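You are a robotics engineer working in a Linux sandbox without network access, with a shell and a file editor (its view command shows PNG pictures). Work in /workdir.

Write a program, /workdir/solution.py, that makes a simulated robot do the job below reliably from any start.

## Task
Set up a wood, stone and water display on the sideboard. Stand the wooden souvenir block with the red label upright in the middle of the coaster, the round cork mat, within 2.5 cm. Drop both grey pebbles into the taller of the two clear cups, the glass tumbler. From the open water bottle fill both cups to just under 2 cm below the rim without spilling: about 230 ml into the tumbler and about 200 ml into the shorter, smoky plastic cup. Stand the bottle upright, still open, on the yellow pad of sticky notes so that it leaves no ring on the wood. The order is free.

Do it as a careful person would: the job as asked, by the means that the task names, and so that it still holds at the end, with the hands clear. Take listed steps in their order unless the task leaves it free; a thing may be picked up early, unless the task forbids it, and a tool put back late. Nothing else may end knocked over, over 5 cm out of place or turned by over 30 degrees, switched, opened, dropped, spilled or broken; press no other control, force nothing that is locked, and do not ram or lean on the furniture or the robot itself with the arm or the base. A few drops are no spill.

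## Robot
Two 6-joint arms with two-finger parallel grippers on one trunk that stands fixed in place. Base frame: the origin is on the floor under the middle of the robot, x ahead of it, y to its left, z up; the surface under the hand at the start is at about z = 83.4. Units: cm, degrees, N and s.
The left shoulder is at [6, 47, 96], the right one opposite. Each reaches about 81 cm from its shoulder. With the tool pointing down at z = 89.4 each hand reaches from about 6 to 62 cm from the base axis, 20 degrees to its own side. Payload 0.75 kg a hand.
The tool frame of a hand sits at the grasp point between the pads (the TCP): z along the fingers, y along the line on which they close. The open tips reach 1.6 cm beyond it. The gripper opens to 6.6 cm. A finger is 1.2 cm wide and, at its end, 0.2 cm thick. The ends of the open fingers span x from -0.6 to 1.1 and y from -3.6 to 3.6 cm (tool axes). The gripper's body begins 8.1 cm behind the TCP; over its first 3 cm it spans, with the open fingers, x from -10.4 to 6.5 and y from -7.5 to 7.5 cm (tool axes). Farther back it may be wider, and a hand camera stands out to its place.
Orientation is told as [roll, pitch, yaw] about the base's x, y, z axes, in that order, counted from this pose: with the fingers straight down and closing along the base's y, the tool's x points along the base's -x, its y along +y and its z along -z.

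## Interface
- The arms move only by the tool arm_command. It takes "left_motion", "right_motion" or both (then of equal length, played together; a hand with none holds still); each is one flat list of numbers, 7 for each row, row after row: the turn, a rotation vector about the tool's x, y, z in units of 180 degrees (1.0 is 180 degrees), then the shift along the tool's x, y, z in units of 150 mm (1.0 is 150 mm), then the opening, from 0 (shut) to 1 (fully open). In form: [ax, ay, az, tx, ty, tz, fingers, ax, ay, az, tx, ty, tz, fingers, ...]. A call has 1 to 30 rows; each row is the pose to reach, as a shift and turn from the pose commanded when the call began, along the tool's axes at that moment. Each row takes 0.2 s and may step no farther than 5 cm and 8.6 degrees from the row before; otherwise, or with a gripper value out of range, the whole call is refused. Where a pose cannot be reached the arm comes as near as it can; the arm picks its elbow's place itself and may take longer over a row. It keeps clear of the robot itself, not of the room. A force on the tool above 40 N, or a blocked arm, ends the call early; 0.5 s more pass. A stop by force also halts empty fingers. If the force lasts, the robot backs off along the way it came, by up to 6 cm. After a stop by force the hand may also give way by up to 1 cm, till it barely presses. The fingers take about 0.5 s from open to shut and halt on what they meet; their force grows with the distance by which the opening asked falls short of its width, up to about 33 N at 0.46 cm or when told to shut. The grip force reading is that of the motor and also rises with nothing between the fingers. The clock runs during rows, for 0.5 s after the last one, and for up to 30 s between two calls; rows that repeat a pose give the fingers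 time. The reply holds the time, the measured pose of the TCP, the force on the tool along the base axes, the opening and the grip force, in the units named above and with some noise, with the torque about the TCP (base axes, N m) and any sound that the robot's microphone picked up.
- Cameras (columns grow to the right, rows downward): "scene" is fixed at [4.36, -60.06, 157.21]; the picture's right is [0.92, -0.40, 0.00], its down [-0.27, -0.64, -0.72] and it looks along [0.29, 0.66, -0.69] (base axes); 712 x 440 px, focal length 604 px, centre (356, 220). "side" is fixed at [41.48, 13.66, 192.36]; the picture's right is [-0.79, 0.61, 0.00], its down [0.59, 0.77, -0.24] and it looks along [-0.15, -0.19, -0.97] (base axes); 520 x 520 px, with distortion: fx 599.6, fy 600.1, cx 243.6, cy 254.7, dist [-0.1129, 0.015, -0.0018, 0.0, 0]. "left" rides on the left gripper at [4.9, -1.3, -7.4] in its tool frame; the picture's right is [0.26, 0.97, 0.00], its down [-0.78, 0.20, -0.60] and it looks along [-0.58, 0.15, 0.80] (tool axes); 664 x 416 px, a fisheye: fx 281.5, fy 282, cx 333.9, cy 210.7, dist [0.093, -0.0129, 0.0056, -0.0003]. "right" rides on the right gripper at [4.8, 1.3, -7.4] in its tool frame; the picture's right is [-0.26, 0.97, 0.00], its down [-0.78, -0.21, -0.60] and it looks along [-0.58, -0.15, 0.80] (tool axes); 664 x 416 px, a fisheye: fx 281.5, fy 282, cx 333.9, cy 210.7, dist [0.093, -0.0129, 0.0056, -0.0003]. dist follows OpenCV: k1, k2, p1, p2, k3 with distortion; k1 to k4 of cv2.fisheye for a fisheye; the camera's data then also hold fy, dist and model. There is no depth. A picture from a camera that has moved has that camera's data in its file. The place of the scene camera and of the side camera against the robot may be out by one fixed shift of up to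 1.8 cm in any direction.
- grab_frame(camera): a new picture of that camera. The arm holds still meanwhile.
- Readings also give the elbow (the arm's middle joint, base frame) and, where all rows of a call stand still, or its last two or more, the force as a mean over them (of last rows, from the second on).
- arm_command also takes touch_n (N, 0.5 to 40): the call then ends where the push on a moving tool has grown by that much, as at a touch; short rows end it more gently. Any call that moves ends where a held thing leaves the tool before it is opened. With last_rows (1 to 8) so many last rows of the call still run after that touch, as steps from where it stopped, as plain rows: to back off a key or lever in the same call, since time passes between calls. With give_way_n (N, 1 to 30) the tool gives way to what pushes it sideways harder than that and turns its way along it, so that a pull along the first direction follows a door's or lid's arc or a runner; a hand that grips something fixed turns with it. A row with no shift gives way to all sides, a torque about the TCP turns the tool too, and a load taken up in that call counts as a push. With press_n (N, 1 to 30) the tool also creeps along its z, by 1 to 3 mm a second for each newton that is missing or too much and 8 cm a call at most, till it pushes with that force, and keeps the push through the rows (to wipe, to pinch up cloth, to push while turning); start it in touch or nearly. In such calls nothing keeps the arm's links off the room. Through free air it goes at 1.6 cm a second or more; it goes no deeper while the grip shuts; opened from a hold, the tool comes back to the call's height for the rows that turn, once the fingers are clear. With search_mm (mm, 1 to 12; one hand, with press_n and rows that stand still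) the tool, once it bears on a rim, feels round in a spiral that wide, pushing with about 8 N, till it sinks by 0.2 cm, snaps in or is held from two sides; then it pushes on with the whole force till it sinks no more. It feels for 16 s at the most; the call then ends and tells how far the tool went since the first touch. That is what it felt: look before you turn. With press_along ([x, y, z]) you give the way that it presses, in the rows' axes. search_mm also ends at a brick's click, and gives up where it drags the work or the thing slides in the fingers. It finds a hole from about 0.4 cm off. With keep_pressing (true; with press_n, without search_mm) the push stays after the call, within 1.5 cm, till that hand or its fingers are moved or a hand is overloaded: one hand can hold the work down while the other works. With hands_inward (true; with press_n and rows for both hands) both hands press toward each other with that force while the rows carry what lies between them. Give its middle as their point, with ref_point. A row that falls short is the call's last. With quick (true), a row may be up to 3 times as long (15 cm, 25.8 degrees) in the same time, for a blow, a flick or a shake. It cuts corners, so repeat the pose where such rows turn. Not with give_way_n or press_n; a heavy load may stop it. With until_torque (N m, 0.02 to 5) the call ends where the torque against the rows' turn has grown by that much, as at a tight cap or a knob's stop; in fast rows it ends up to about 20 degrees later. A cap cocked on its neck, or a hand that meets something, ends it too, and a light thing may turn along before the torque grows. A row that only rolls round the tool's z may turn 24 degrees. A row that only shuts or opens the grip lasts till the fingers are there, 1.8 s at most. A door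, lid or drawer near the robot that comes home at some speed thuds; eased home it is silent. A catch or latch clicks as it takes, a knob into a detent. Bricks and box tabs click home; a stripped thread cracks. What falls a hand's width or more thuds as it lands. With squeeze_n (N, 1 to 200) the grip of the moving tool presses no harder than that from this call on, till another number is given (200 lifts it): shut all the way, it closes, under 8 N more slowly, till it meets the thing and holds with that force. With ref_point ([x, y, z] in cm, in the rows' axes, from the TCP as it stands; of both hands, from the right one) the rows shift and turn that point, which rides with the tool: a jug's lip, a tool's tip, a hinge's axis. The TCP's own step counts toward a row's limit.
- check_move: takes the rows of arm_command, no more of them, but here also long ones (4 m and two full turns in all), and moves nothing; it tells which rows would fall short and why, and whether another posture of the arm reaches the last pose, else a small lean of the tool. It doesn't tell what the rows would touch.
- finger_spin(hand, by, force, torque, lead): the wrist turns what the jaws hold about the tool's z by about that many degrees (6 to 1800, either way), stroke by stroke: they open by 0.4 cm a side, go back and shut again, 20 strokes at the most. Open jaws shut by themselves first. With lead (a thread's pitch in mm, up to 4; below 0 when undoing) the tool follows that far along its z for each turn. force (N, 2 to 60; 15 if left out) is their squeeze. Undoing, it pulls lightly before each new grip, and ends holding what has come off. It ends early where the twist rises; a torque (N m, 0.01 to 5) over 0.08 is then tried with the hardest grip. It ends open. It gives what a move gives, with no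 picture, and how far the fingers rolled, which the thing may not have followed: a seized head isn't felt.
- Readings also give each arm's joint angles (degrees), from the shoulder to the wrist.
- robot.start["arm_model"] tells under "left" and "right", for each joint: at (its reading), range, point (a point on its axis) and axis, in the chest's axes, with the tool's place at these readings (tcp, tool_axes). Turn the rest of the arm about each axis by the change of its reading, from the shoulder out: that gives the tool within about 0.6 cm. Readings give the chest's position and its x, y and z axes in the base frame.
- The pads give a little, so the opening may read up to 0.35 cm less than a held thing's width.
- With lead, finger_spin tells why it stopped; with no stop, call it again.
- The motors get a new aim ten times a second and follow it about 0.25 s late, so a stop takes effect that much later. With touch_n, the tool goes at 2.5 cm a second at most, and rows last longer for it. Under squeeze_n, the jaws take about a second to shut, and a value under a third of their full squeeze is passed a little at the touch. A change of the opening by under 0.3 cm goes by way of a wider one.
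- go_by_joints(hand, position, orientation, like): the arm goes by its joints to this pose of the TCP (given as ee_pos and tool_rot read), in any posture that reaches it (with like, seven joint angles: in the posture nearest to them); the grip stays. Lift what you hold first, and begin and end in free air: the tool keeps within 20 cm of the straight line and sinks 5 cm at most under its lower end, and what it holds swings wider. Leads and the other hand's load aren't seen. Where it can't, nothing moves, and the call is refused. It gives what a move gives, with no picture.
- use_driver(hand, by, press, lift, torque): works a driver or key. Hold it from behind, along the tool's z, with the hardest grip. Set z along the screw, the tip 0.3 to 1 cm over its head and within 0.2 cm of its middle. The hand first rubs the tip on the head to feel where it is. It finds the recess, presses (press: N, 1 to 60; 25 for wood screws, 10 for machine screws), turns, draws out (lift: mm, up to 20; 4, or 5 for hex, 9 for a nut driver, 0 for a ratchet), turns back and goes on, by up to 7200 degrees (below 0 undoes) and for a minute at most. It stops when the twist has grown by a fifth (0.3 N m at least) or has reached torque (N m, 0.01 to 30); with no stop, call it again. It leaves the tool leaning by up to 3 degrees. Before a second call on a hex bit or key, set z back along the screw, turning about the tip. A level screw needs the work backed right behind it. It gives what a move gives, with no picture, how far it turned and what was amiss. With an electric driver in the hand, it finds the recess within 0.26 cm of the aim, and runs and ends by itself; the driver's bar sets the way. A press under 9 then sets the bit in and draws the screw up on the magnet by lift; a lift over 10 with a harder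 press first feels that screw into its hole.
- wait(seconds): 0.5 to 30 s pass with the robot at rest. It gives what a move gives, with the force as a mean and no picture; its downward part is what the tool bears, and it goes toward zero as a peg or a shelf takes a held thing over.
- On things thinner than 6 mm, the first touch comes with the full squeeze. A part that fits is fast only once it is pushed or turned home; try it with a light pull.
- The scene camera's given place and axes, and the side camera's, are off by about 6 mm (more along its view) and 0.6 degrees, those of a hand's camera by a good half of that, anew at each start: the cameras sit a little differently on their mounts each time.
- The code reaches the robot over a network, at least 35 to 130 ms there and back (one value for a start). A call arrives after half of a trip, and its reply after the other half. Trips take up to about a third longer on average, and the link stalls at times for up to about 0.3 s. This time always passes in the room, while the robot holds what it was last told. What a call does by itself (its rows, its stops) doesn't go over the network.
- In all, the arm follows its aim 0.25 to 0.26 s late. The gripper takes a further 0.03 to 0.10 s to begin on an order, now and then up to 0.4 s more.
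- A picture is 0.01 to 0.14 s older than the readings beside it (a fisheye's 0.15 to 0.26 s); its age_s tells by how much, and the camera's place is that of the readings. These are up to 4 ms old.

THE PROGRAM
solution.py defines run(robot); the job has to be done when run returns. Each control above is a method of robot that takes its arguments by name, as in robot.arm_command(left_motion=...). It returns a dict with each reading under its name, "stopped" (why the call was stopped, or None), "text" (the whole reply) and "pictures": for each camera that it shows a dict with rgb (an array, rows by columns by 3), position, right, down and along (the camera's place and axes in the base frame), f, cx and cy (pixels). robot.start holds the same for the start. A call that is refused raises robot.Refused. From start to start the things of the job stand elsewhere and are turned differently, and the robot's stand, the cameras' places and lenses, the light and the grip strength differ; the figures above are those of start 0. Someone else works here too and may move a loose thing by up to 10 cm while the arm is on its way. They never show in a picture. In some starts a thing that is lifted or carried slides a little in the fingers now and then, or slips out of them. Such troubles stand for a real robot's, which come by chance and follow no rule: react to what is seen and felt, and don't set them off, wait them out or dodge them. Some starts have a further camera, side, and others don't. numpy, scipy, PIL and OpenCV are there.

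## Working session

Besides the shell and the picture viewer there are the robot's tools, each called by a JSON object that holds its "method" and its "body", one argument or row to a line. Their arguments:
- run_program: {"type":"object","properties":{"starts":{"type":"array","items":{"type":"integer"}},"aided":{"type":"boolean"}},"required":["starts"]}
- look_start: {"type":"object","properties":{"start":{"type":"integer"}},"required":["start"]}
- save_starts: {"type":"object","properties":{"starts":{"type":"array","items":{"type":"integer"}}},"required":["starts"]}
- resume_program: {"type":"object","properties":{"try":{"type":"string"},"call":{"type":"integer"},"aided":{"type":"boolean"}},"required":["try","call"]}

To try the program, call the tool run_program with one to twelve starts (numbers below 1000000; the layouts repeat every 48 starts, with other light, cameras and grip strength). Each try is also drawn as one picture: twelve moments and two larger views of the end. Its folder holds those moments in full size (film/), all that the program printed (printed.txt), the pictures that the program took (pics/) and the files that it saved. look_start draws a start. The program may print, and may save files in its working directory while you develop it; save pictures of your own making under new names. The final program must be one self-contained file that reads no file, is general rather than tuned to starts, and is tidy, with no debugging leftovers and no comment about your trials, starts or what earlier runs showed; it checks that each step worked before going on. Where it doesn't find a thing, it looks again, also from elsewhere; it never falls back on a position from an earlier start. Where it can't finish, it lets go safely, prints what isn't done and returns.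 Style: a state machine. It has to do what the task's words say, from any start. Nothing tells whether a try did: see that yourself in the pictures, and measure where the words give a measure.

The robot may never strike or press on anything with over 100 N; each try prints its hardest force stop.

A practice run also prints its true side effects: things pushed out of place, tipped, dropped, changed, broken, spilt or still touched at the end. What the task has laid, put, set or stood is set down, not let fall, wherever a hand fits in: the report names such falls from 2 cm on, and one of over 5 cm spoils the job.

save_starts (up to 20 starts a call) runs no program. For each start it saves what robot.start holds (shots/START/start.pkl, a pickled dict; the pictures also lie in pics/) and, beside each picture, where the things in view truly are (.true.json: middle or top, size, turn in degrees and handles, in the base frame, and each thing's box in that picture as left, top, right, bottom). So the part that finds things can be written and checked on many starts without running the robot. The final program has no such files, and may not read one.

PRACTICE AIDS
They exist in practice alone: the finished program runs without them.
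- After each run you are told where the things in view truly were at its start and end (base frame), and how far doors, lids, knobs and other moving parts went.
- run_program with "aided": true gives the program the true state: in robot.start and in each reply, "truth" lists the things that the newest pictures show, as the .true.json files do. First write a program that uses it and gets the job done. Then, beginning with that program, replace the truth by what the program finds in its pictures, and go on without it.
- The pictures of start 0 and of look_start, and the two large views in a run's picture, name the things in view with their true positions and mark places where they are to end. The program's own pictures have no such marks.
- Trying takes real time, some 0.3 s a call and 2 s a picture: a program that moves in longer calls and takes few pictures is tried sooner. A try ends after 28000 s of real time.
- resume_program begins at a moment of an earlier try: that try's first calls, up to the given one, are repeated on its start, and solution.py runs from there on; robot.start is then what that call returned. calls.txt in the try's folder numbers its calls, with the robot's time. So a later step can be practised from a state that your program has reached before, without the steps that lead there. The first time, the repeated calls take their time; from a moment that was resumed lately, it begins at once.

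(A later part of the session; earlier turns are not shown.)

View /workdir/v/a.png

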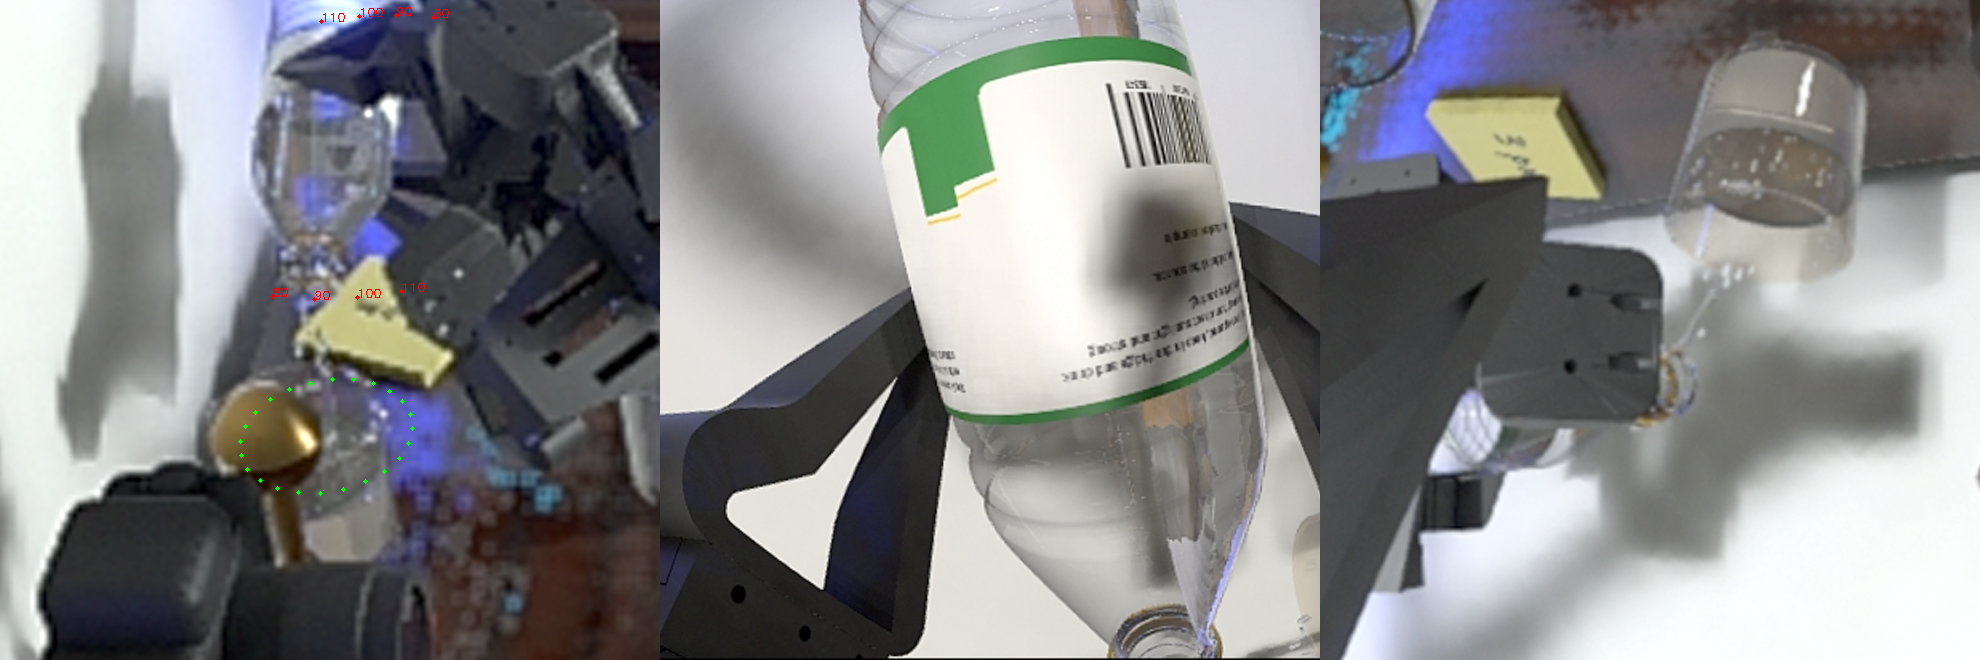

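{"method": "run_program", "body": {
  "starts": [203,204,205,206,207,208,209,210]
}}

```text
start 203: the program ran to its end; ended at 391 s after 321 calls; force stops 0; side effects: none; picture: runs/032_start203/film.png
truly, at the start (base frame, cm): wooden souvenir block middle [30.3, 13.5, 89.7], turned -90.0 degrees; coaster top [36.1, 34.3, 84.0], turned -3.0 degrees; pebble middle [30.8, -11.6, 84.1], turned 144.0 degrees; tumbler middle [34.0, 0.5, 88.0], turned -90.0 degrees; pebble middle [34.2, -17.6, 84.1], turned 37.0 degrees; water bottle middle [41.0, -18.5, 94.1], turned -90.0 degrees; clear pen cup middle [48.1, -2.3, 87.2], turned -155.0 degrees; sticky notes middle [49.7, -17.7, 83.9], turned 172.0 degrees; camera middle [48.5, 27.9, 101.1], turned -90.0 degrees; brass trophy middle [50.0, 16.6, 93.1], turned -90.0 degrees; keepsake chest lid middle [50.4, 32.3, 95.4], turned to -0.0 degrees (shut 0.0, open 92.0); lid middle [47.0, -27.5, 84.1], turned -90.0 degrees; coaster middle [36.1, 34.3, 83.7], turned -3.0 degrees; sideboard drawer middle [39.1, 15.8, 73.6], slid to 0.0 (shut 0.0, open 19.5); keepsake chest middle [50.7, 32.3, 89.0], turned -90.0 degrees; keepsake chest drawer middle [48.6, 32.3, 85.7], slid to 0.0 (shut 0.0, open 9.0)
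truly, at the end (base frame, cm): wooden souvenir block middle [35.9, 34.1, 90.3], turned -74.0 degrees; coaster top [36.1, 34.2, 84.0], turned -3.0 degrees; pebble middle [35.4, 1.3, 85.2], turned -82.0 degrees; tumbler middle [34.0, 0.5, 88.0], turned -90.0 degrees; pebble middle [32.0, 1.2, 85.3], turned -102.0 degrees; water bottle middle [49.4, -17.7, 95.1], turned -96.0 degrees; clear pen cup middle [48.1, -2.3, 87.2], turned -156.0 degrees; sticky notes middle [49.7, -17.7, 83.9], turned 172.0 degrees; right light bar button middle [52.2, -49.3, 95.6], slid to -0.0 (shut 0.0, open 0.3); camera middle [48.5, 27.9, 101.1], turned -90.0 degrees; model ship middle [45.2, 68.0, 103.6], turned -90.0 degrees; keepsake chest lid middle [50.4, 32.3, 95.4], turned to -0.0 degrees (shut 0.0, open 92.0); coaster middle [36.1, 34.2, 83.7], turned -3.0 degrees; forest picture block middle [39.5, 59.7, 87.4], turned -90.0 degrees; keepsake chest middle [50.7, 32.3, 89.0], turned -90.0 degrees; keepsake chest drawer middle [48.6, 32.3, 85.7], slid to 0.0 (shut 0.0, open 9.0)
truly, parts that move: keepsake chest lid turns from 0 (shut) to 92 (open) degrees: -0 at the start, -0 to -0 on the way, -0 at the end; sideboard drawer slides from 0 (shut) to 195 (open) mm: 0 at the start, 0 to 0 on the way, 0 at the end; keepsake chest drawer slides from 0 (shut) to 90 (open) mm: 0 at the start, 0 to 0 on the way, 0 at the end; right light bar button slides from 0 (shut) to 3 (open) mm: -0 at the start, -0 to -0 on the way, -0 at the end

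start 204: the program ran to its end; ended at 394 s after 313 calls; force stops 0; side effects: none; picture: runs/032_start204/film.png
truly, at the start (base frame, cm): wooden souvenir block middle [37.5, -8.9, 89.7], turned -90.0 degrees; coaster top [35.6, 20.2, 84.0], turned -80.0 degrees; pebble middle [30.9, -32.4, 84.1], turned 9.0 degrees; tumbler middle [39.9, -25.6, 88.0], turned -74.0 degrees; pebble middle [43.3, -17.1, 84.1], turned 23.0 degrees; water bottle middle [40.1, -37.7, 94.1], turned -153.0 degrees; clear pen cup middle [54.2, -15.9, 87.2], turned 80.0 degrees; sticky notes middle [52.8, -39.8, 83.9], turned 27.0 degrees; model ship middle [45.3, 63.0, 103.6], turned -90.0 degrees; forest picture block middle [39.5, 54.7, 87.4], turned -90.0 degrees; right light bar button middle [52.2, -54.3, 95.6], slid to -0.0 (shut 0.0, open 0.3); lid middle [47.0, -48.3, 84.1], turned -90.0 degrees; brass trophy middle [50.0, -4.2, 93.1], turned -90.0 degrees; coaster middle [35.6, 20.2, 83.7], turned -80.0 degrees
truly, at the end (base frame, cm): wooden souvenir block middle [35.3, 19.2, 90.3], turned -120.0 degrees; coaster top [35.6, 20.3, 84.0], turned -80.0 degrees; pebble middle [40.6, -26.0, 85.4], turned -125.0 degrees; tumbler middle [39.9, -25.6, 88.0], turned -74.0 degrees; pebble middle [40.5, -28.0, 85.4], turned -53.0 degrees; water bottle middle [53.0, -39.7, 95.1], turned -158.0 degrees; clear pen cup middle [54.2, -15.9, 87.2], turned 80.0 degrees; sticky notes middle [52.8, -39.8, 83.9], turned 27.0 degrees; model ship middle [45.3, 63.0, 103.6], turned -90.0 degrees; right light bar button middle [52.2, -54.3, 95.6], slid to -0.0 (shut 0.0, open 0.3); lid middle [47.0, -48.3, 84.1], turned -90.0 degrees; coaster middle [35.6, 20.3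, 83.7], turned -80.0 degrees
truly, parts that move: right light bar button slides from 0 (shut) to 3 (open) mm: -0 at the start, -0 to -0 on the way, -0 at the end; keepsake chest lid turns from 0 (shut) to 92 (open) degrees: -0 at the start, -0 to -0 on the way, -0 at the end; keepsake chest drawer slides from 0 (shut) to 90 (open) mm: 0 at the start, 0 to 0 on the way, 0 at the end; sideboard drawer slides from 0 (shut) to 195 (open) mm: 0 at the start, 0 to 0 on the way, 0 at the end

start 205: the program ran to its end; ended at 425 s after 347 calls; force stops 2, the hardest at 40 N; side effects: none; picture: runs/032_start205/film.png
truly, at the start (base frame, cm): wooden souvenir block middle [39.8, -7.1, 89.7], turned -90.0 degrees; coaster top [33.3, 17.3, 84.0], turned 32.0 degrees; pebble middle [35.7, -34.4, 84.1], turned -117.0 degrees; tumbler middle [29.3, -15.9, 88.0], turned 165.0 degrees; pebble middle [31.7, -34.0, 84.1], turned -99.0 degrees; water bottle middle [39.1, -28.2, 94.1], turned -98.0 degrees; clear pen cup middle [52.0, -17.8, 87.2], turned 58.0 degrees; sticky notes middle [49.2, -29.7, 83.9], turned -96.0 degrees; model ship middle [45.3, 58.0, 103.6], turned -90.0 degrees; forest picture block middle [39.5, 49.7, 87.4], turned -90.0 degrees; right light bar button middle [52.2, -59.3, 95.6], slid to -0.0 (shut 0.0, open 0.3); lid middle [47.0, -50.1, 84.1], turned -90.0 degrees; brass trophy middle [50.0, -6.0, 93.1], turned -90.0 degrees; coaster middle [33.3, 17.3, 83.7], turned 32.0 degrees
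truly, at the end (base frame, cm): wooden souvenir block middle [32.2, 15.9, 90.3], turned -120.0 degrees; coaster top [33.4, 17.3, 84.0], turned 32.0 degrees; pebble middle [31.3, -16.1, 85.2], turned -109.0 degrees; tumbler middle [29.3, -15.9, 88.0], turned 165.0 degrees; pebble middle [28.6, -15.6, 85.3], turned -112.0 degrees; water bottle middle [49.2, -29.6, 95.1], turned -123.0 degrees; clear pen cup middle [52.0, -17.8, 87.2], turned 58.0 degrees; sticky notes middle [49.2, -29.7, 83.9], turned -96.0 degrees; model ship middle [45.3, 58.0, 103.6], turned -90.0 degrees; forest picture block middle [39.5, 49.7, 87.4], turned -90.0 degrees; right light bar button middle [52.2, -59.3, 95.6], slid to -0.0 (shut 0.0, open 0.3); lid middle [47.0, -50.1, 84.1], turned -90.0 degrees; coaster middle [33.4, 17.3, 83.7], turned 32.0 degrees
truly, parts that move: right light bar button slides from 0 (shut) to 3 (open) mm: -0 at the start, -0 to -0 on the way, -0 at the end; keepsake chest lid turns from 0 (shut) to 92 (open) degrees: -0 at the start, -0 to -0 on the way, -0 at the end; keepsake chest drawer slides from 0 (shut) to 90 (open) mm: 0 at the start, 0 to 0 on the way, 0 at the end; sideboard drawer slides from 0 (shut) to 195 (open) mm: 0 at the start, 0 to 0 on the way, 0 at the end
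Trouble: the right arm stopped: stopped in row 1 (right hand): the force on the tool passed its limit at 40 N (the readings are from after the stop); the commanded pose is now the measured one.
Trouble: the right arm stopped: stopped in row 1 (right hand): the force on the tool passed its limit at 40 N (the readings are from after the stop); the commanded pose is now the measured one.

start 206: the program ran to its end; ended at 407 s after 336 calls; force stops 0; side effects: none; picture: runs/032_start206/film.png
truly, at the start (base frame, cm): wooden souvenir block middle [37.5, -12.7, 89.7], turned -90.0 degrees; coaster top [34.3, 11.7, 84.0], turned -127.0 degrees; pebble middle [32.2, -36.5, 84.1], turned -105.0 degrees; tumbler middle [30.8, -25.0, 88.0], turned 159.0 degrees; pebble middle [40.3, -47.8, 84.1], turned -1.0 degrees; water bottle middle [50.8, -44.5, 94.1], turned 90.0 degrees; clear pen cup middle [47.0, -17.6, 87.2], turned 135.0 degrees; sticky notes middle [42.6, -31.3, 83.9], turned 74.0 degrees; model ship middle [45.2, 58.0, 103.6], turned -90.0 degrees; forest picture block middle [39.5, 49.7, 87.4], turned -90.0 degrees; right light bar button middle [52.2, -59.3, 95.6], slid to -0.0 (shut 0.0, open 0.3); lid middle [47.0, -52.0, 84.1], turned -90.0 degrees; brass trophy middle [50.0, -7.9, 93.1], turned -90.0 degrees
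truly, at the end (base frame, cm): wooden souvenir block middle [34.0, 11.0, 90.3], turned -105.0 degrees; coaster top [34.3, 11.7, 84.0], turned -128.0 degrees; pebble middle [30.6, -25.1, 85.3], turned -92.0 degrees; tumbler middle [30.8, -25.0, 88.0], turned 159.0 degrees; pebble middle [32.9, -24.6, 85.3], turned -160.0 degrees; water bottle middle [42.9, -31.5, 95.1], turned 114.0 degrees; clear pen cup middle [47.0, -17.6, 87.2], turned 135.0 degrees; sticky notes middle [42.6, -31.3, 83.9], turned 75.0 degrees; model ship middle [45.2, 58.0, 103.6], turned -90.0 degrees; forest picture block middle [39.5, 49.7, 87.4], turned -90.0 degrees; right light bar button middle [52.2, -59.3, 95.6], slid to -0.0 (shut 0.0, open 0.3); lid middle [47.0, -52.0, 84.1], turned -90.0 degrees
truly, parts that move: right light bar button slides from 0 (shut) to 3 (open) mm: -0 at the start, -0 to -0 on the way, -0 at the end; keepsake chest lid turns from 0 (shut) to 92 (open) degrees: -0 at the start, -0 to -0 on the way, -0 at the end; keepsake chest drawer slides from 0 (shut) to 90 (open) mm: 0 at the start, 0 to 0 on the way, 0 at the end; sideboard drawer slides from 0 (shut) to 195 (open) mm: 0 at the start, 0 to 0 on the way, 0 at the end

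start 207: the program ran to its end; ended at 421 s after 321 calls; force stops 0; side effects: none; picture: runs/032_start207/film.png
truly, at the start (base frame, cm): wooden souvenir block middle [36.1, 1.4, 89.7], turned -90.0 degrees; coaster top [35.6, 22.5, 84.0], turned 71.0 degrees; pebble middle [29.5, -25.1, 84.1], turned 36.0 degrees; tumbler middle [37.2, -10.8, 88.0], turned 1.0 degrees; pebble middle [51.1, -31.5, 84.1], turned -97.0 degrees; water bottle middle [37.5, -34.2, 94.1], turned -76.0 degrees; clear pen cup middle [49.9, -10.0, 87.2], turned 157.0 degrees; sticky notes middle [49.3, -22.2, 83.9], turned 58.0 degrees; model ship middle [45.2, 58.0, 103.6], turned -90.0 degrees; forest picture block middle [39.5, 49.7, 87.4], turned -90.0 degrees; lid middle [47.0, -41.2, 84.1], turned -90.0 degrees; brass trophy middle [50.0, 2.9, 93.1], turned -90.0 degrees; keepsake chest lid middle [50.4, 18.6, 95.4], turned to -0.0 degrees (shut 0.0, open 92.0); coaster middle [35.6, 22.5, 83.7], turned 71.0 degrees; camera middle [48.5, 14.2, 101.1], turned -90.0 degrees
truly, at the end (base frame, cm): wooden souvenir block middle [35.5, 22.0, 90.3], turned -89.0 degrees; coaster top [35.6, 22.4, 84.0], turned 71.0 degrees; pebble middle [37.1, -10.3, 85.6], turned 20.0 degrees; tumbler middle [37.2, -10.8, 88.0], turned 1.0 degrees; pebble middle [37.1, -12.4, 85.3], turned -17.0 degrees; water bottle middle [48.9, -22.4, 95.1], turned -71.0 degrees; clear pen cup middle [49.9, -10.0, 87.2], turned 157.0 degrees; sticky notes middle [49.3, -22.2, 83.9], turned 58.0 degrees; model ship middle [45.2, 58.0, 103.6], turned -90.0 degrees; forest picture block middle [39.5, 49.7, 87.4], turned -90.0 degrees; right light bar button middle [52.2, -59.3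, 95.6], slid to -0.0 (shut 0.0, open 0.3); lid middle [47.0, -41.2, 84.1], turned -90.0 degrees; coaster middle [35.6, 22.4, 83.7], turned 71.0 degrees; keepsake chest lid middle [50.4, 18.6, 95.4], turned to -0.0 degrees (shut 0.0, open 92.0); camera middle [48.5, 14.2, 101.1], turned -90.0 degrees
truly, parts that move: keepsake chest lid turns from 0 (shut) to 92 (open) degrees: -0 at the start, -0 to -0 on the way, -0 at the end; right light bar button slides from 0 (shut) to 3 (open) mm: -0 at the start, -0 to -0 on the way, -0 at the end; keepsake chest drawer slides from 0 (shut) to 90 (open) mm: 0 at the start, 0 to 0 on the way, 0 at the end; sideboard drawer slides from 0 (shut) to 195 (open) mm: 0 at the start, 0 to 0 on the way, 0 at the end

start 208: the program ran to its end; ended at 443 s after 361 calls; force stops 0; side effects: none; picture: runs/032_start208/film.png
truly, at the start (base frame, cm): wooden souvenir block middle [32.3, 15.0, 89.7], turned -90.0 degrees; coaster top [32.8, 29.5, 84.0], turned 46.0 degrees; pebble middle [33.5, -28.0, 84.1], turned 15.0 degrees; tumbler middle [35.3, -6.2, 88.0], turned 94.0 degrees; pebble middle [40.8, -17.1, 84.1], turned -162.0 degrees; water bottle middle [33.0, -20.0, 94.1], turned 52.0 degrees; clear pen cup middle [46.2, -8.1, 87.2], turned -178.0 degrees; sticky notes middle [54.6, -24.6, 83.9], turned 109.0 degrees; camera middle [48.5, 22.3, 101.1], turned -90.0 degrees; brass trophy middle [50.0, 11.0, 93.1], turned -90.0 degrees; keepsake chest lid middle [50.4, 26.7, 95.4], turned to -0.0 degrees (shut 0.0, open 92.0); coaster middle [32.8, 29.5, 83.7], turned 46.0 degrees; lid middle [47.0, -33.1, 84.1], turned -90.0 degrees; keepsake chest middle [50.7, 26.7, 89.0], turned -90.0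 degrees; keepsake chest drawer middle [48.6, 26.7, 85.7], slid to 0.0 (shut 0.0, open 9.0); sideboard drawer middle [39.1, 10.8, 73.6], slid to 0.0 (shut 0.0, open 19.5)
truly, at the end (base frame, cm): wooden souvenir block middle [32.1, 29.1, 90.3], turned -89.0 degrees; coaster top [32.9, 29.4, 84.0], turned 46.0 degrees; tumbler middle [35.3, -6.2, 88.0], turned 94.0 degrees; pebble middle [35.6, -5.3, 85.3], turned -160.0 degrees; water bottle middle [53.8, -24.5, 95.1], turned 47.0 degrees; clear pen cup middle [46.2, -8.1, 87.2], turned -178.0 degrees; sticky notes middle [54.6, -24.6, 83.9], turned 109.0 degrees; model ship middle [45.3, 63.0, 103.6], turned -90.0 degrees; forest picture block middle [39.5, 54.7, 87.4], turned -90.0 degrees; right light bar button middle [52.2, -54.3, 95.6], slid to -0.0 (shut 0.0, open 0.3); coaster middle [32.9, 29.4, 83.7], turned 46.0 degrees; camera middle [48.5, 22.3, 101.1], turned -90.0 degrees; keepsake chest lid middle [50.4, 26.7, 95.4], turned to -0.0 degrees (shut 0.0, open 92.0); lid middle [47.0, -33.1, 84.1], turned -90.0 degrees; keepsake chest middle [50.7, 26.7, 89.0], turned -90.0 degrees; keepsake chest drawer middle [48.6, 26.7, 85.7], slid to 0.0 (shut 0.0, open 9.0)
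truly, parts that move: keepsake chest lid turns from 0 (shut) to 92 (open) degrees: -0 at the start, -0 to -0 on the way, -0 at the end; keepsake chest drawer slides from 0 (shut) to 90 (open) mm: 0 at the start, 0 to 0 on the way, 0 at the end; sideboard drawer slides from 0 (shut) to 195 (open) mm: 0 at the start, 0 to 0 on the way, 0 at the end; right light bar button slides from 0 (shut) to 3 (open) mm: -0 at the start, -0 to -0 on the way, -0 at the end
Trouble: the right arm stopped: stopped in row 14 (right hand): the held thing left the tool; the commanded pose is now the measured one.

start 209: the program ran to its end; ended at 440 s after 334 calls; force stops 0; side effects: none; picture: runs/032_start209/film.png
truly, at the start (base frame, cm): wooden souvenir block middle [37.5, -3.3, 89.7], turned -90.0 degrees; coaster top [35.7, 21.5, 84.0], turned 118.0 degrees; pebble middle [29.6, -12.7, 84.1], turned 85.0 degrees; tumbler middle [37.6, -15.8, 88.0], turned 173.0 degrees; pebble middle [34.6, -25.1, 84.1], turned -15.0 degrees; water bottle middle [40.5, -32.5, 94.1], turned 102.0 degrees; clear pen cup middle [51.3, -8.7, 87.2], turned 31.0 degrees; sticky notes middle [55.0, -34.2, 83.9], turned -59.0 degrees; right light bar button middle [52.2, -49.3, 95.6], slid to -0.0 (shut 0.0, open 0.3); model ship middle [45.3, 68.0, 103.6], turned -90.0 degrees; lid middle [47.0, -42.7, 84.1], turned -90.0 degrees; forest picture block middle [39.5, 59.7, 87.4], turned -90.0 degrees; coaster middle [35.7, 21.5, 83.7], turned 118.0 degrees; keepsake chest lid middle [50.4, 17.1, 95.4], turned to -0.0 degrees (shut 0.0, open 92.0); camera middle [48.5, 12.7, 101.1], turned -90.0 degrees
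truly, at the end (base frame, cm): wooden souvenir block middle [35.7, 21.2, 90.3], turned -89.0 degrees; coaster top [35.8, 21.4, 84.0], turned 118.0 degrees; pebble middle [44.0, -21.9, 85.5], turned -12.0 degrees; tumbler middle [44.1, -22.3, 88.0], turned 165.0 degrees; pebble middle [43.4, -20.4, 85.3], turned 89.0 degrees; water bottle middle [54.5, -34.2, 95.1], turned 52.0 degrees; clear pen cup middle [51.3, -8.7, 87.2], turned 31.0 degrees; sticky notes middle [55.0, -34.2, 83.9], turned -59.0 degrees; right light bar button middle [52.2, -49.3, 95.6], slid to -0.0 (shut 0.0, open 0.3); lid middle [47.0, -42.7, 84.1], turned -90.0 degrees; coaster middle [35.8, 21.4, 83.7], turned 118.0 degrees; keepsake chest lid middle [50.4, 17.1, 95.4], turned to -0.0 degrees (shut 0.0, open 92.0); camera middle [48.5, 12.7, 101.1], turned -90.0 degrees
truly, parts that move: right light bar button slides from 0 (shut) to 3 (open) mm: -0 at the start, -0 to -0 on the way, -0 at the end; keepsake chest lid turns from 0 (shut) to 92 (open) degrees: -0 at the start, -0 to -0 on the way, -0 at the end; keepsake chest drawer slides from 0 (shut) to 90 (open) mm: 0 at the start, 0 to 0 on the way, 0 at the end; sideboard drawer slides from 0 (shut) to 195 (open) mm: 0 at the start, 0 to 0 on the way, 0 at the end
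Trouble: the tumbler is not where it was.

start 210: the program ran to its end; ended at 412 s after 329 calls; force stops 0; side effects: none; picture: runs/032_start210/film.png
truly, at the start (base frame, cm): wooden souvenir block middle [34.2, -0.1, 89.7], turned -90.0 degrees; coaster top [30.8, 19.9, 84.0], turned -120.0 degrees; pebble middle [29.0, -9.4, 84.1], turned -52.0 degrees; tumbler middle [40.1, -16.0, 88.0], turned 164.0 degrees; pebble middle [33.7, -30.9, 84.1], turned 99.0 degrees; water bottle middle [40.0, -26.4, 94.1], turned 0.0 degrees; clear pen cup middle [53.1, -7.1, 87.2], turned 156.0 degrees; sticky notes middle [53.7, -21.7, 83.9], turned -28.0 degrees; model ship middle [45.3, 58.0, 103.6], turned -90.0 degrees; forest picture block middle [39.5, 49.7, 87.4], turned -90.0 degrees; keepsake chest lid middle [50.4, 20.5, 95.4], turned to -0.0 degrees (shut 0.0, open 92.0); camera middle [48.5, 16.1, 101.1], turned -90.0 degrees; lid middle [47.0, -39.3, 84.1], turned -90.0 degrees; coaster middle [30.8, 19.9, 83.7], turned -120.0 degrees; brass trophy middle [50.0, 4.8, 93.1], turned -90.0 degrees; keepsake chest middle [50.7, 20.5, 89.0], turned -90.0 degrees
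truly, at the end (base frame, cm): wooden souvenir block middle [31.1, 19.4, 90.3], turned -90.0 degrees; coaster top [30.8, 19.8, 84.0], turned -119.0 degrees; tumbler middle [40.1, -16.0, 88.0], turned 163.0 degrees; pebble middle [41.7, -14.6, 85.3], turned -18.0 degrees; water bottle middle [53.9, -21.5, 95.1], turned 1.0 degrees; clear pen cup middle [53.1, -7.1, 87.2], turned 156.0 degrees; sticky notes middle [53.7, -21.7, 83.9], turned -28.0 degrees; model ship middle [45.3, 58.0, 103.6], turned -90.0 degrees; forest picture block middle [39.5, 49.7, 87.4], turned -90.0 degrees; right light bar button middle [52.2, -59.3, 95.6], slid to -0.0 (shut 0.0, open 0.3); lid middle [47.0, -39.3, 84.1], turned -90.0 degrees; camera middle [48.5, 16.1, 101.1], turned -90.0 degrees; keepsake chest lid middle [50.4, 20.5, 95.4], turned to -0.0 degrees (shut 0.0, open 92.0); coaster middle [30.8, 19.8, 83.7], turned -119.0 degrees
truly, parts that move: keepsake chest lid turns from 0 (shut) to 92 (open) degrees: -0 at the start, -0 to -0 on the way, -0 at the end; right light bar button slides from 0 (shut) to 3 (open) mm: -0 at the start, -0 to -0 on the way, -0 at the end; sideboard drawer slides from 0 (shut) to 195 (open) mm: 0 at the start, 0 to 0 on the way, 0 at the end; keepsake chest drawer slides from 0 (shut) to 90 (open) mm: 0 at the start, 0 to 0 on the way, 0 at the end
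```

```bash
cd /workdir; rm -f v/a.png; timeout 500 python dev/levels.py '032*'; cp v/a.png v/lev.png; rm v/a.png; python dev/wet.py '032*'; grep -v "arm_command$\|grab_frame$" runs/032_start205/calls.txt runs/032_start208/calls.txt | head -20; ls runs/032_start205/film runs/032_start208/film
```

```text
203   tumbler 1.80 below the rim, 234 ml (fit 0.58, ring 0.38)  cup 1.80 below the rim, 200 ml (fit 0.52, ring 0.65)
204   tumbler 2.20 below the rim, 218 ml (fit 0.58, ring 0.41)  cup 2.20 below the rim, 184 ml (fit 0.56, ring 0.73)
205   tumbler 2.00 below the rim, 226 ml (fit 0.55, ring 0.42)  cup 1.85 below the rim, 198 ml (fit 0.46, ring 0.84)
206   tumbler 2.05 below the rim, 224 ml (fit 0.63, ring 0.50)  cup 1.65 below the rim, 206 ml (fit 0.45, ring 0.64)
207   tumbler 1.80 below the rim, 234 ml (fit 0.63, ring 0.40)  cup 1.85 below the rim, 198 ml (fit 0.50, ring 0.67)
208   tumbler 1.80 below the rim, 234 ml (fit 0.58, ring 0.49)  cup 1.80 below the rim, 200 ml (fit 0.50, ring 0.71)
209   tumbler 1.75 below the rim, 236 ml (fit 0.50, ring 0.54)  cup 1.90 below the rim, 196 ml (fit 0.45, ring 0.61)
210   tumbler 8.15 below the rim, -11 ml (fit 0.61, ring 0.27)  cup 1.85 below the rim, 198 ml (fit 0.60, ring 0.67)
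runs/032_start205/calls.txt:166 223.8 s go_by_joints
runs/032_start205/calls.txt:341 406.1 s go_by_joints
runs/032_start208/calls.txt:135 190.9 s go_by_joints
runs/032_start205/film:
00_0s.png
01_18s.png
02_63s.png
03_81s.png
04_104s.png
05_132s.png
06_168s.png
07_198s.png
08_248s.png
09_293s.png
10_361s.png
11_425s.png

runs/032_start208/film:
00_0s.png
01_24s.png
02_66s.png
03_92s.png
04_112s.png
05_141s.png
06_165s.png
07_209s.png
08_245s.png
09_308s.png
10_361s.png
11_443s.png
```

View /workdir/v/lev.png

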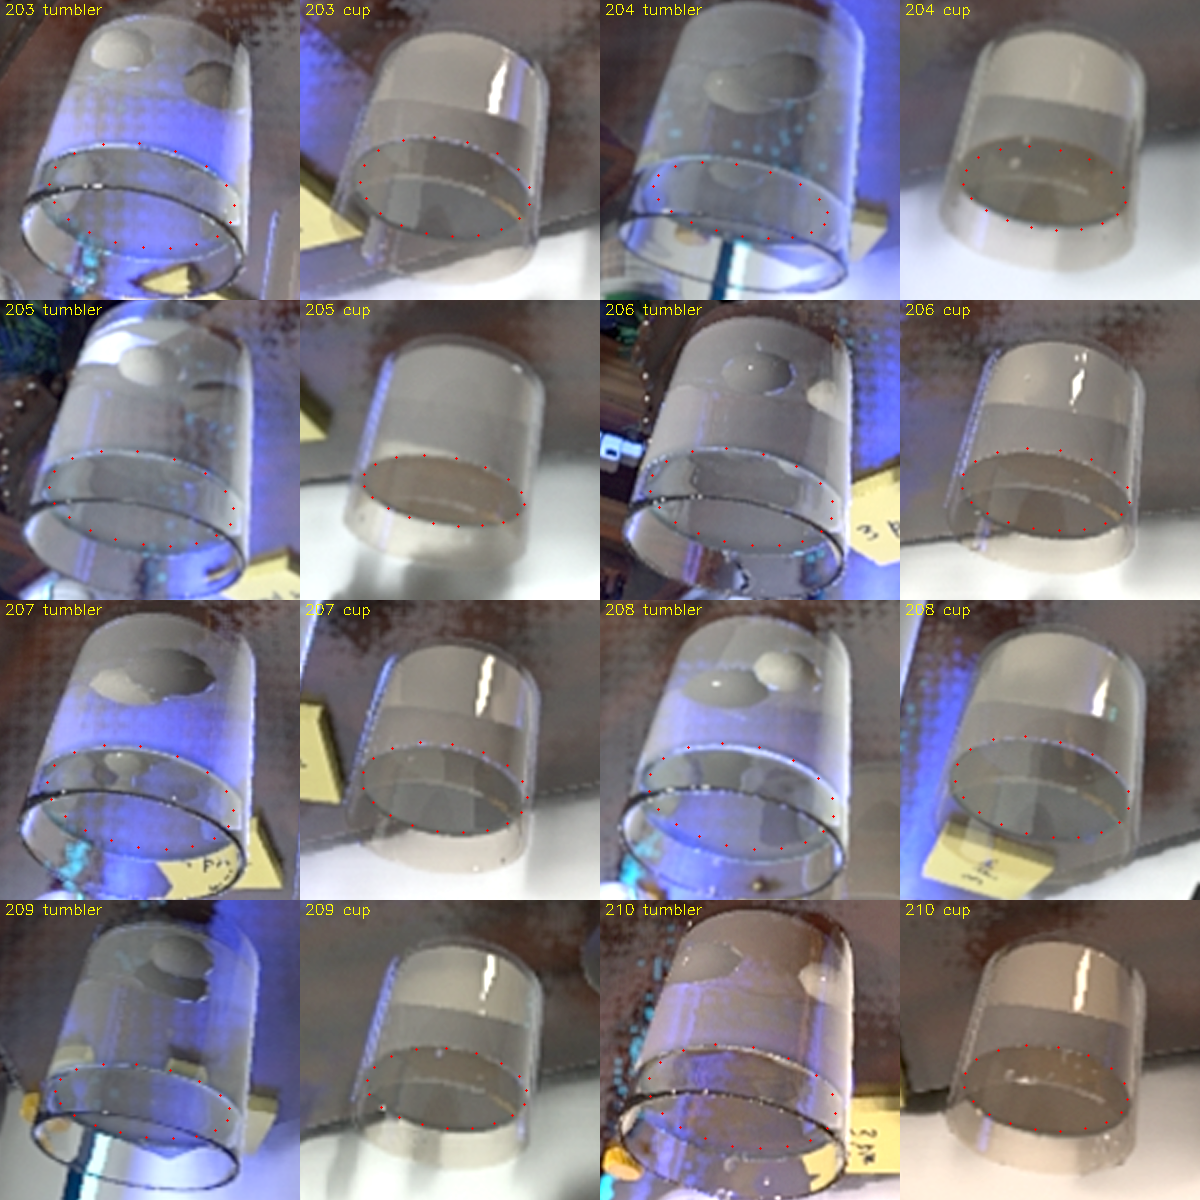

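View /workdir/v/a.png

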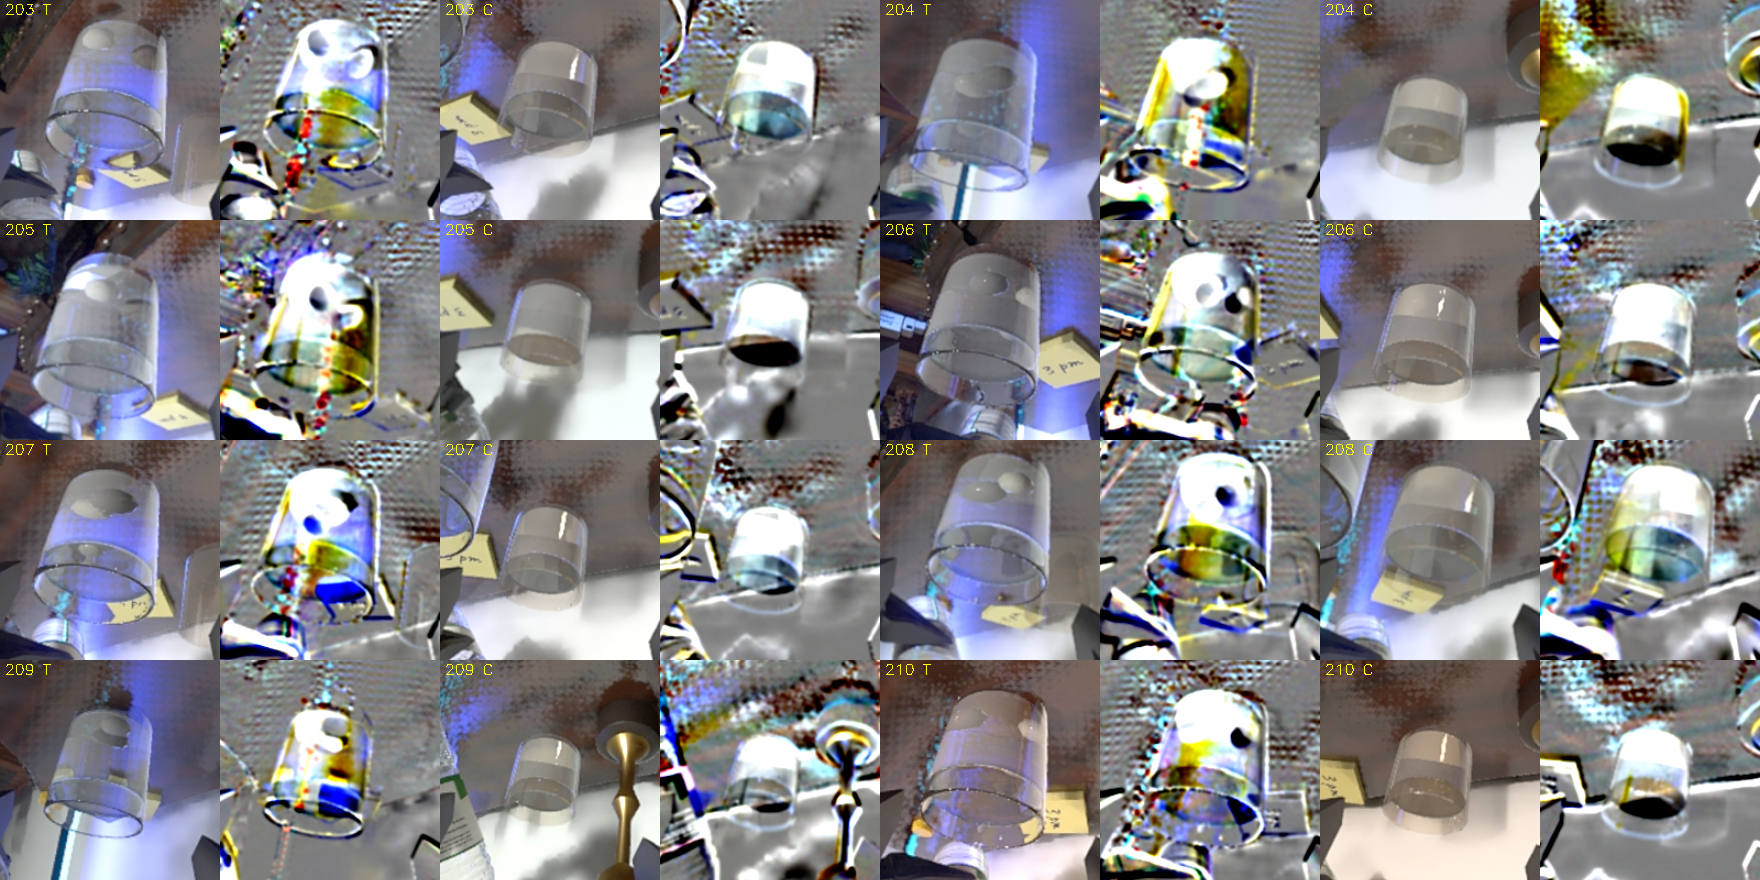

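```bash
cd /workdir && rm -f v/a.png; python dev/levels2.py 032_start210 40.1 -16.0 53.1 -7.1 032_start204 39.9 -25.6 54.2 -15.9; sed -n 305,350p runs/032_start205/calls.txt | tr '\n' ';'; echo; ls runs/032_start205/pics | grep png | tail -8; ls runs/032_start208/pics | grep png | tr '\n' ' '
```

```text
210   tumbler 1.95 below the rim, 228 ml (fit 0.61, ring 0.25)  cup 1.85 below the rim, 198 ml (fit 0.60, ring 0.68)
204   tumbler 2.10 below the rim, 222 ml (fit 0.58, ring 0.40)  cup 2.00 below the rim, 192 ml (fit 0.62, ring 0.79)
305 362.4 s arm_command;306 363.1 s arm_command;307 363.9 s arm_command;308 365.1 s arm_command;309 368.3 s arm_command;310 369.2 s arm_command;311 369.3 s grab_frame;312 373.1 s arm_command;313 373.9 s arm_command;314 374.6 s arm_command;315 375.4 s arm_command;316 377.5 s arm_command;317 378.3 s arm_command;318 378.3 s grab_frame;319 379.5 s arm_command;320 379.6 s grab_frame;321 381.2 s arm_command;322 382.3 s arm_command;323 383.1 s arm_command;324 383.9 s arm_command;325 384.6 s arm_command;326 385.4 s arm_command;327 386.4 s arm_command;328 387.1 s arm_command;329 387.9 s arm_command;330 388.7 s arm_command;331 389.4 s arm_command;332 390.2 s arm_command;333 391.4 s arm_command;334 393.3 s arm_command;335 394.5 s arm_command;336 396.7 s arm_command;337 400.2 s arm_command;338 401.0 s arm_command;339 401.1 s grab_frame;340 404.9 s arm_command;341 406.1 s go_by_joints;342 410.1 s arm_command;343 410.8 s arm_command;344 410.9 s grab_frame;345 417.5 s arm_command;346 421.0 s arm_command;347 424.8 s arm_command;
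332_left.png
335_left.png
339_left.png
346_left.png
353_left.png
355_right.png
375_right.png
381_right.png
000_left.png 000_right.png 000_scene.png 000_side.png 005_right.png 008_right.png 012_right.png 015_right.png 018_right.png 022_right.png 025_right.png 030_left.png 033_left.png 037_left.png 042_left.png 046_left.png 059_right.png 079_left.png 083_left.png 090_right.png 094_right.png 116_right.png 119_right.png 128_right.png 132_right.png 137_right.png 163_right.png 167_right.png 172_right.png 175_right.png 198_right.png 203_right.png 210_right.png 215_right.png 219_right.png 226_right.png 238_right.png 241_left.png 246_right.png 248_left.png 262_left.png 267_left.png 271_left.png 275_left.png 277_left.png 280_left.png 283_left.png 290_left.png 294_left.png 297_left.png 300_left.png 306_left.png 309_right.png 312_left.png 316_right.png 318_left.png 324_left.png 328_left.png 333_left.png 336_left.png 339_left.png 342_left.png 348_left.png 353_left.png 356_left.png 359_left.png 365_left.png 371_left.png 373_right.png 394_right.png 397_right.png 
```

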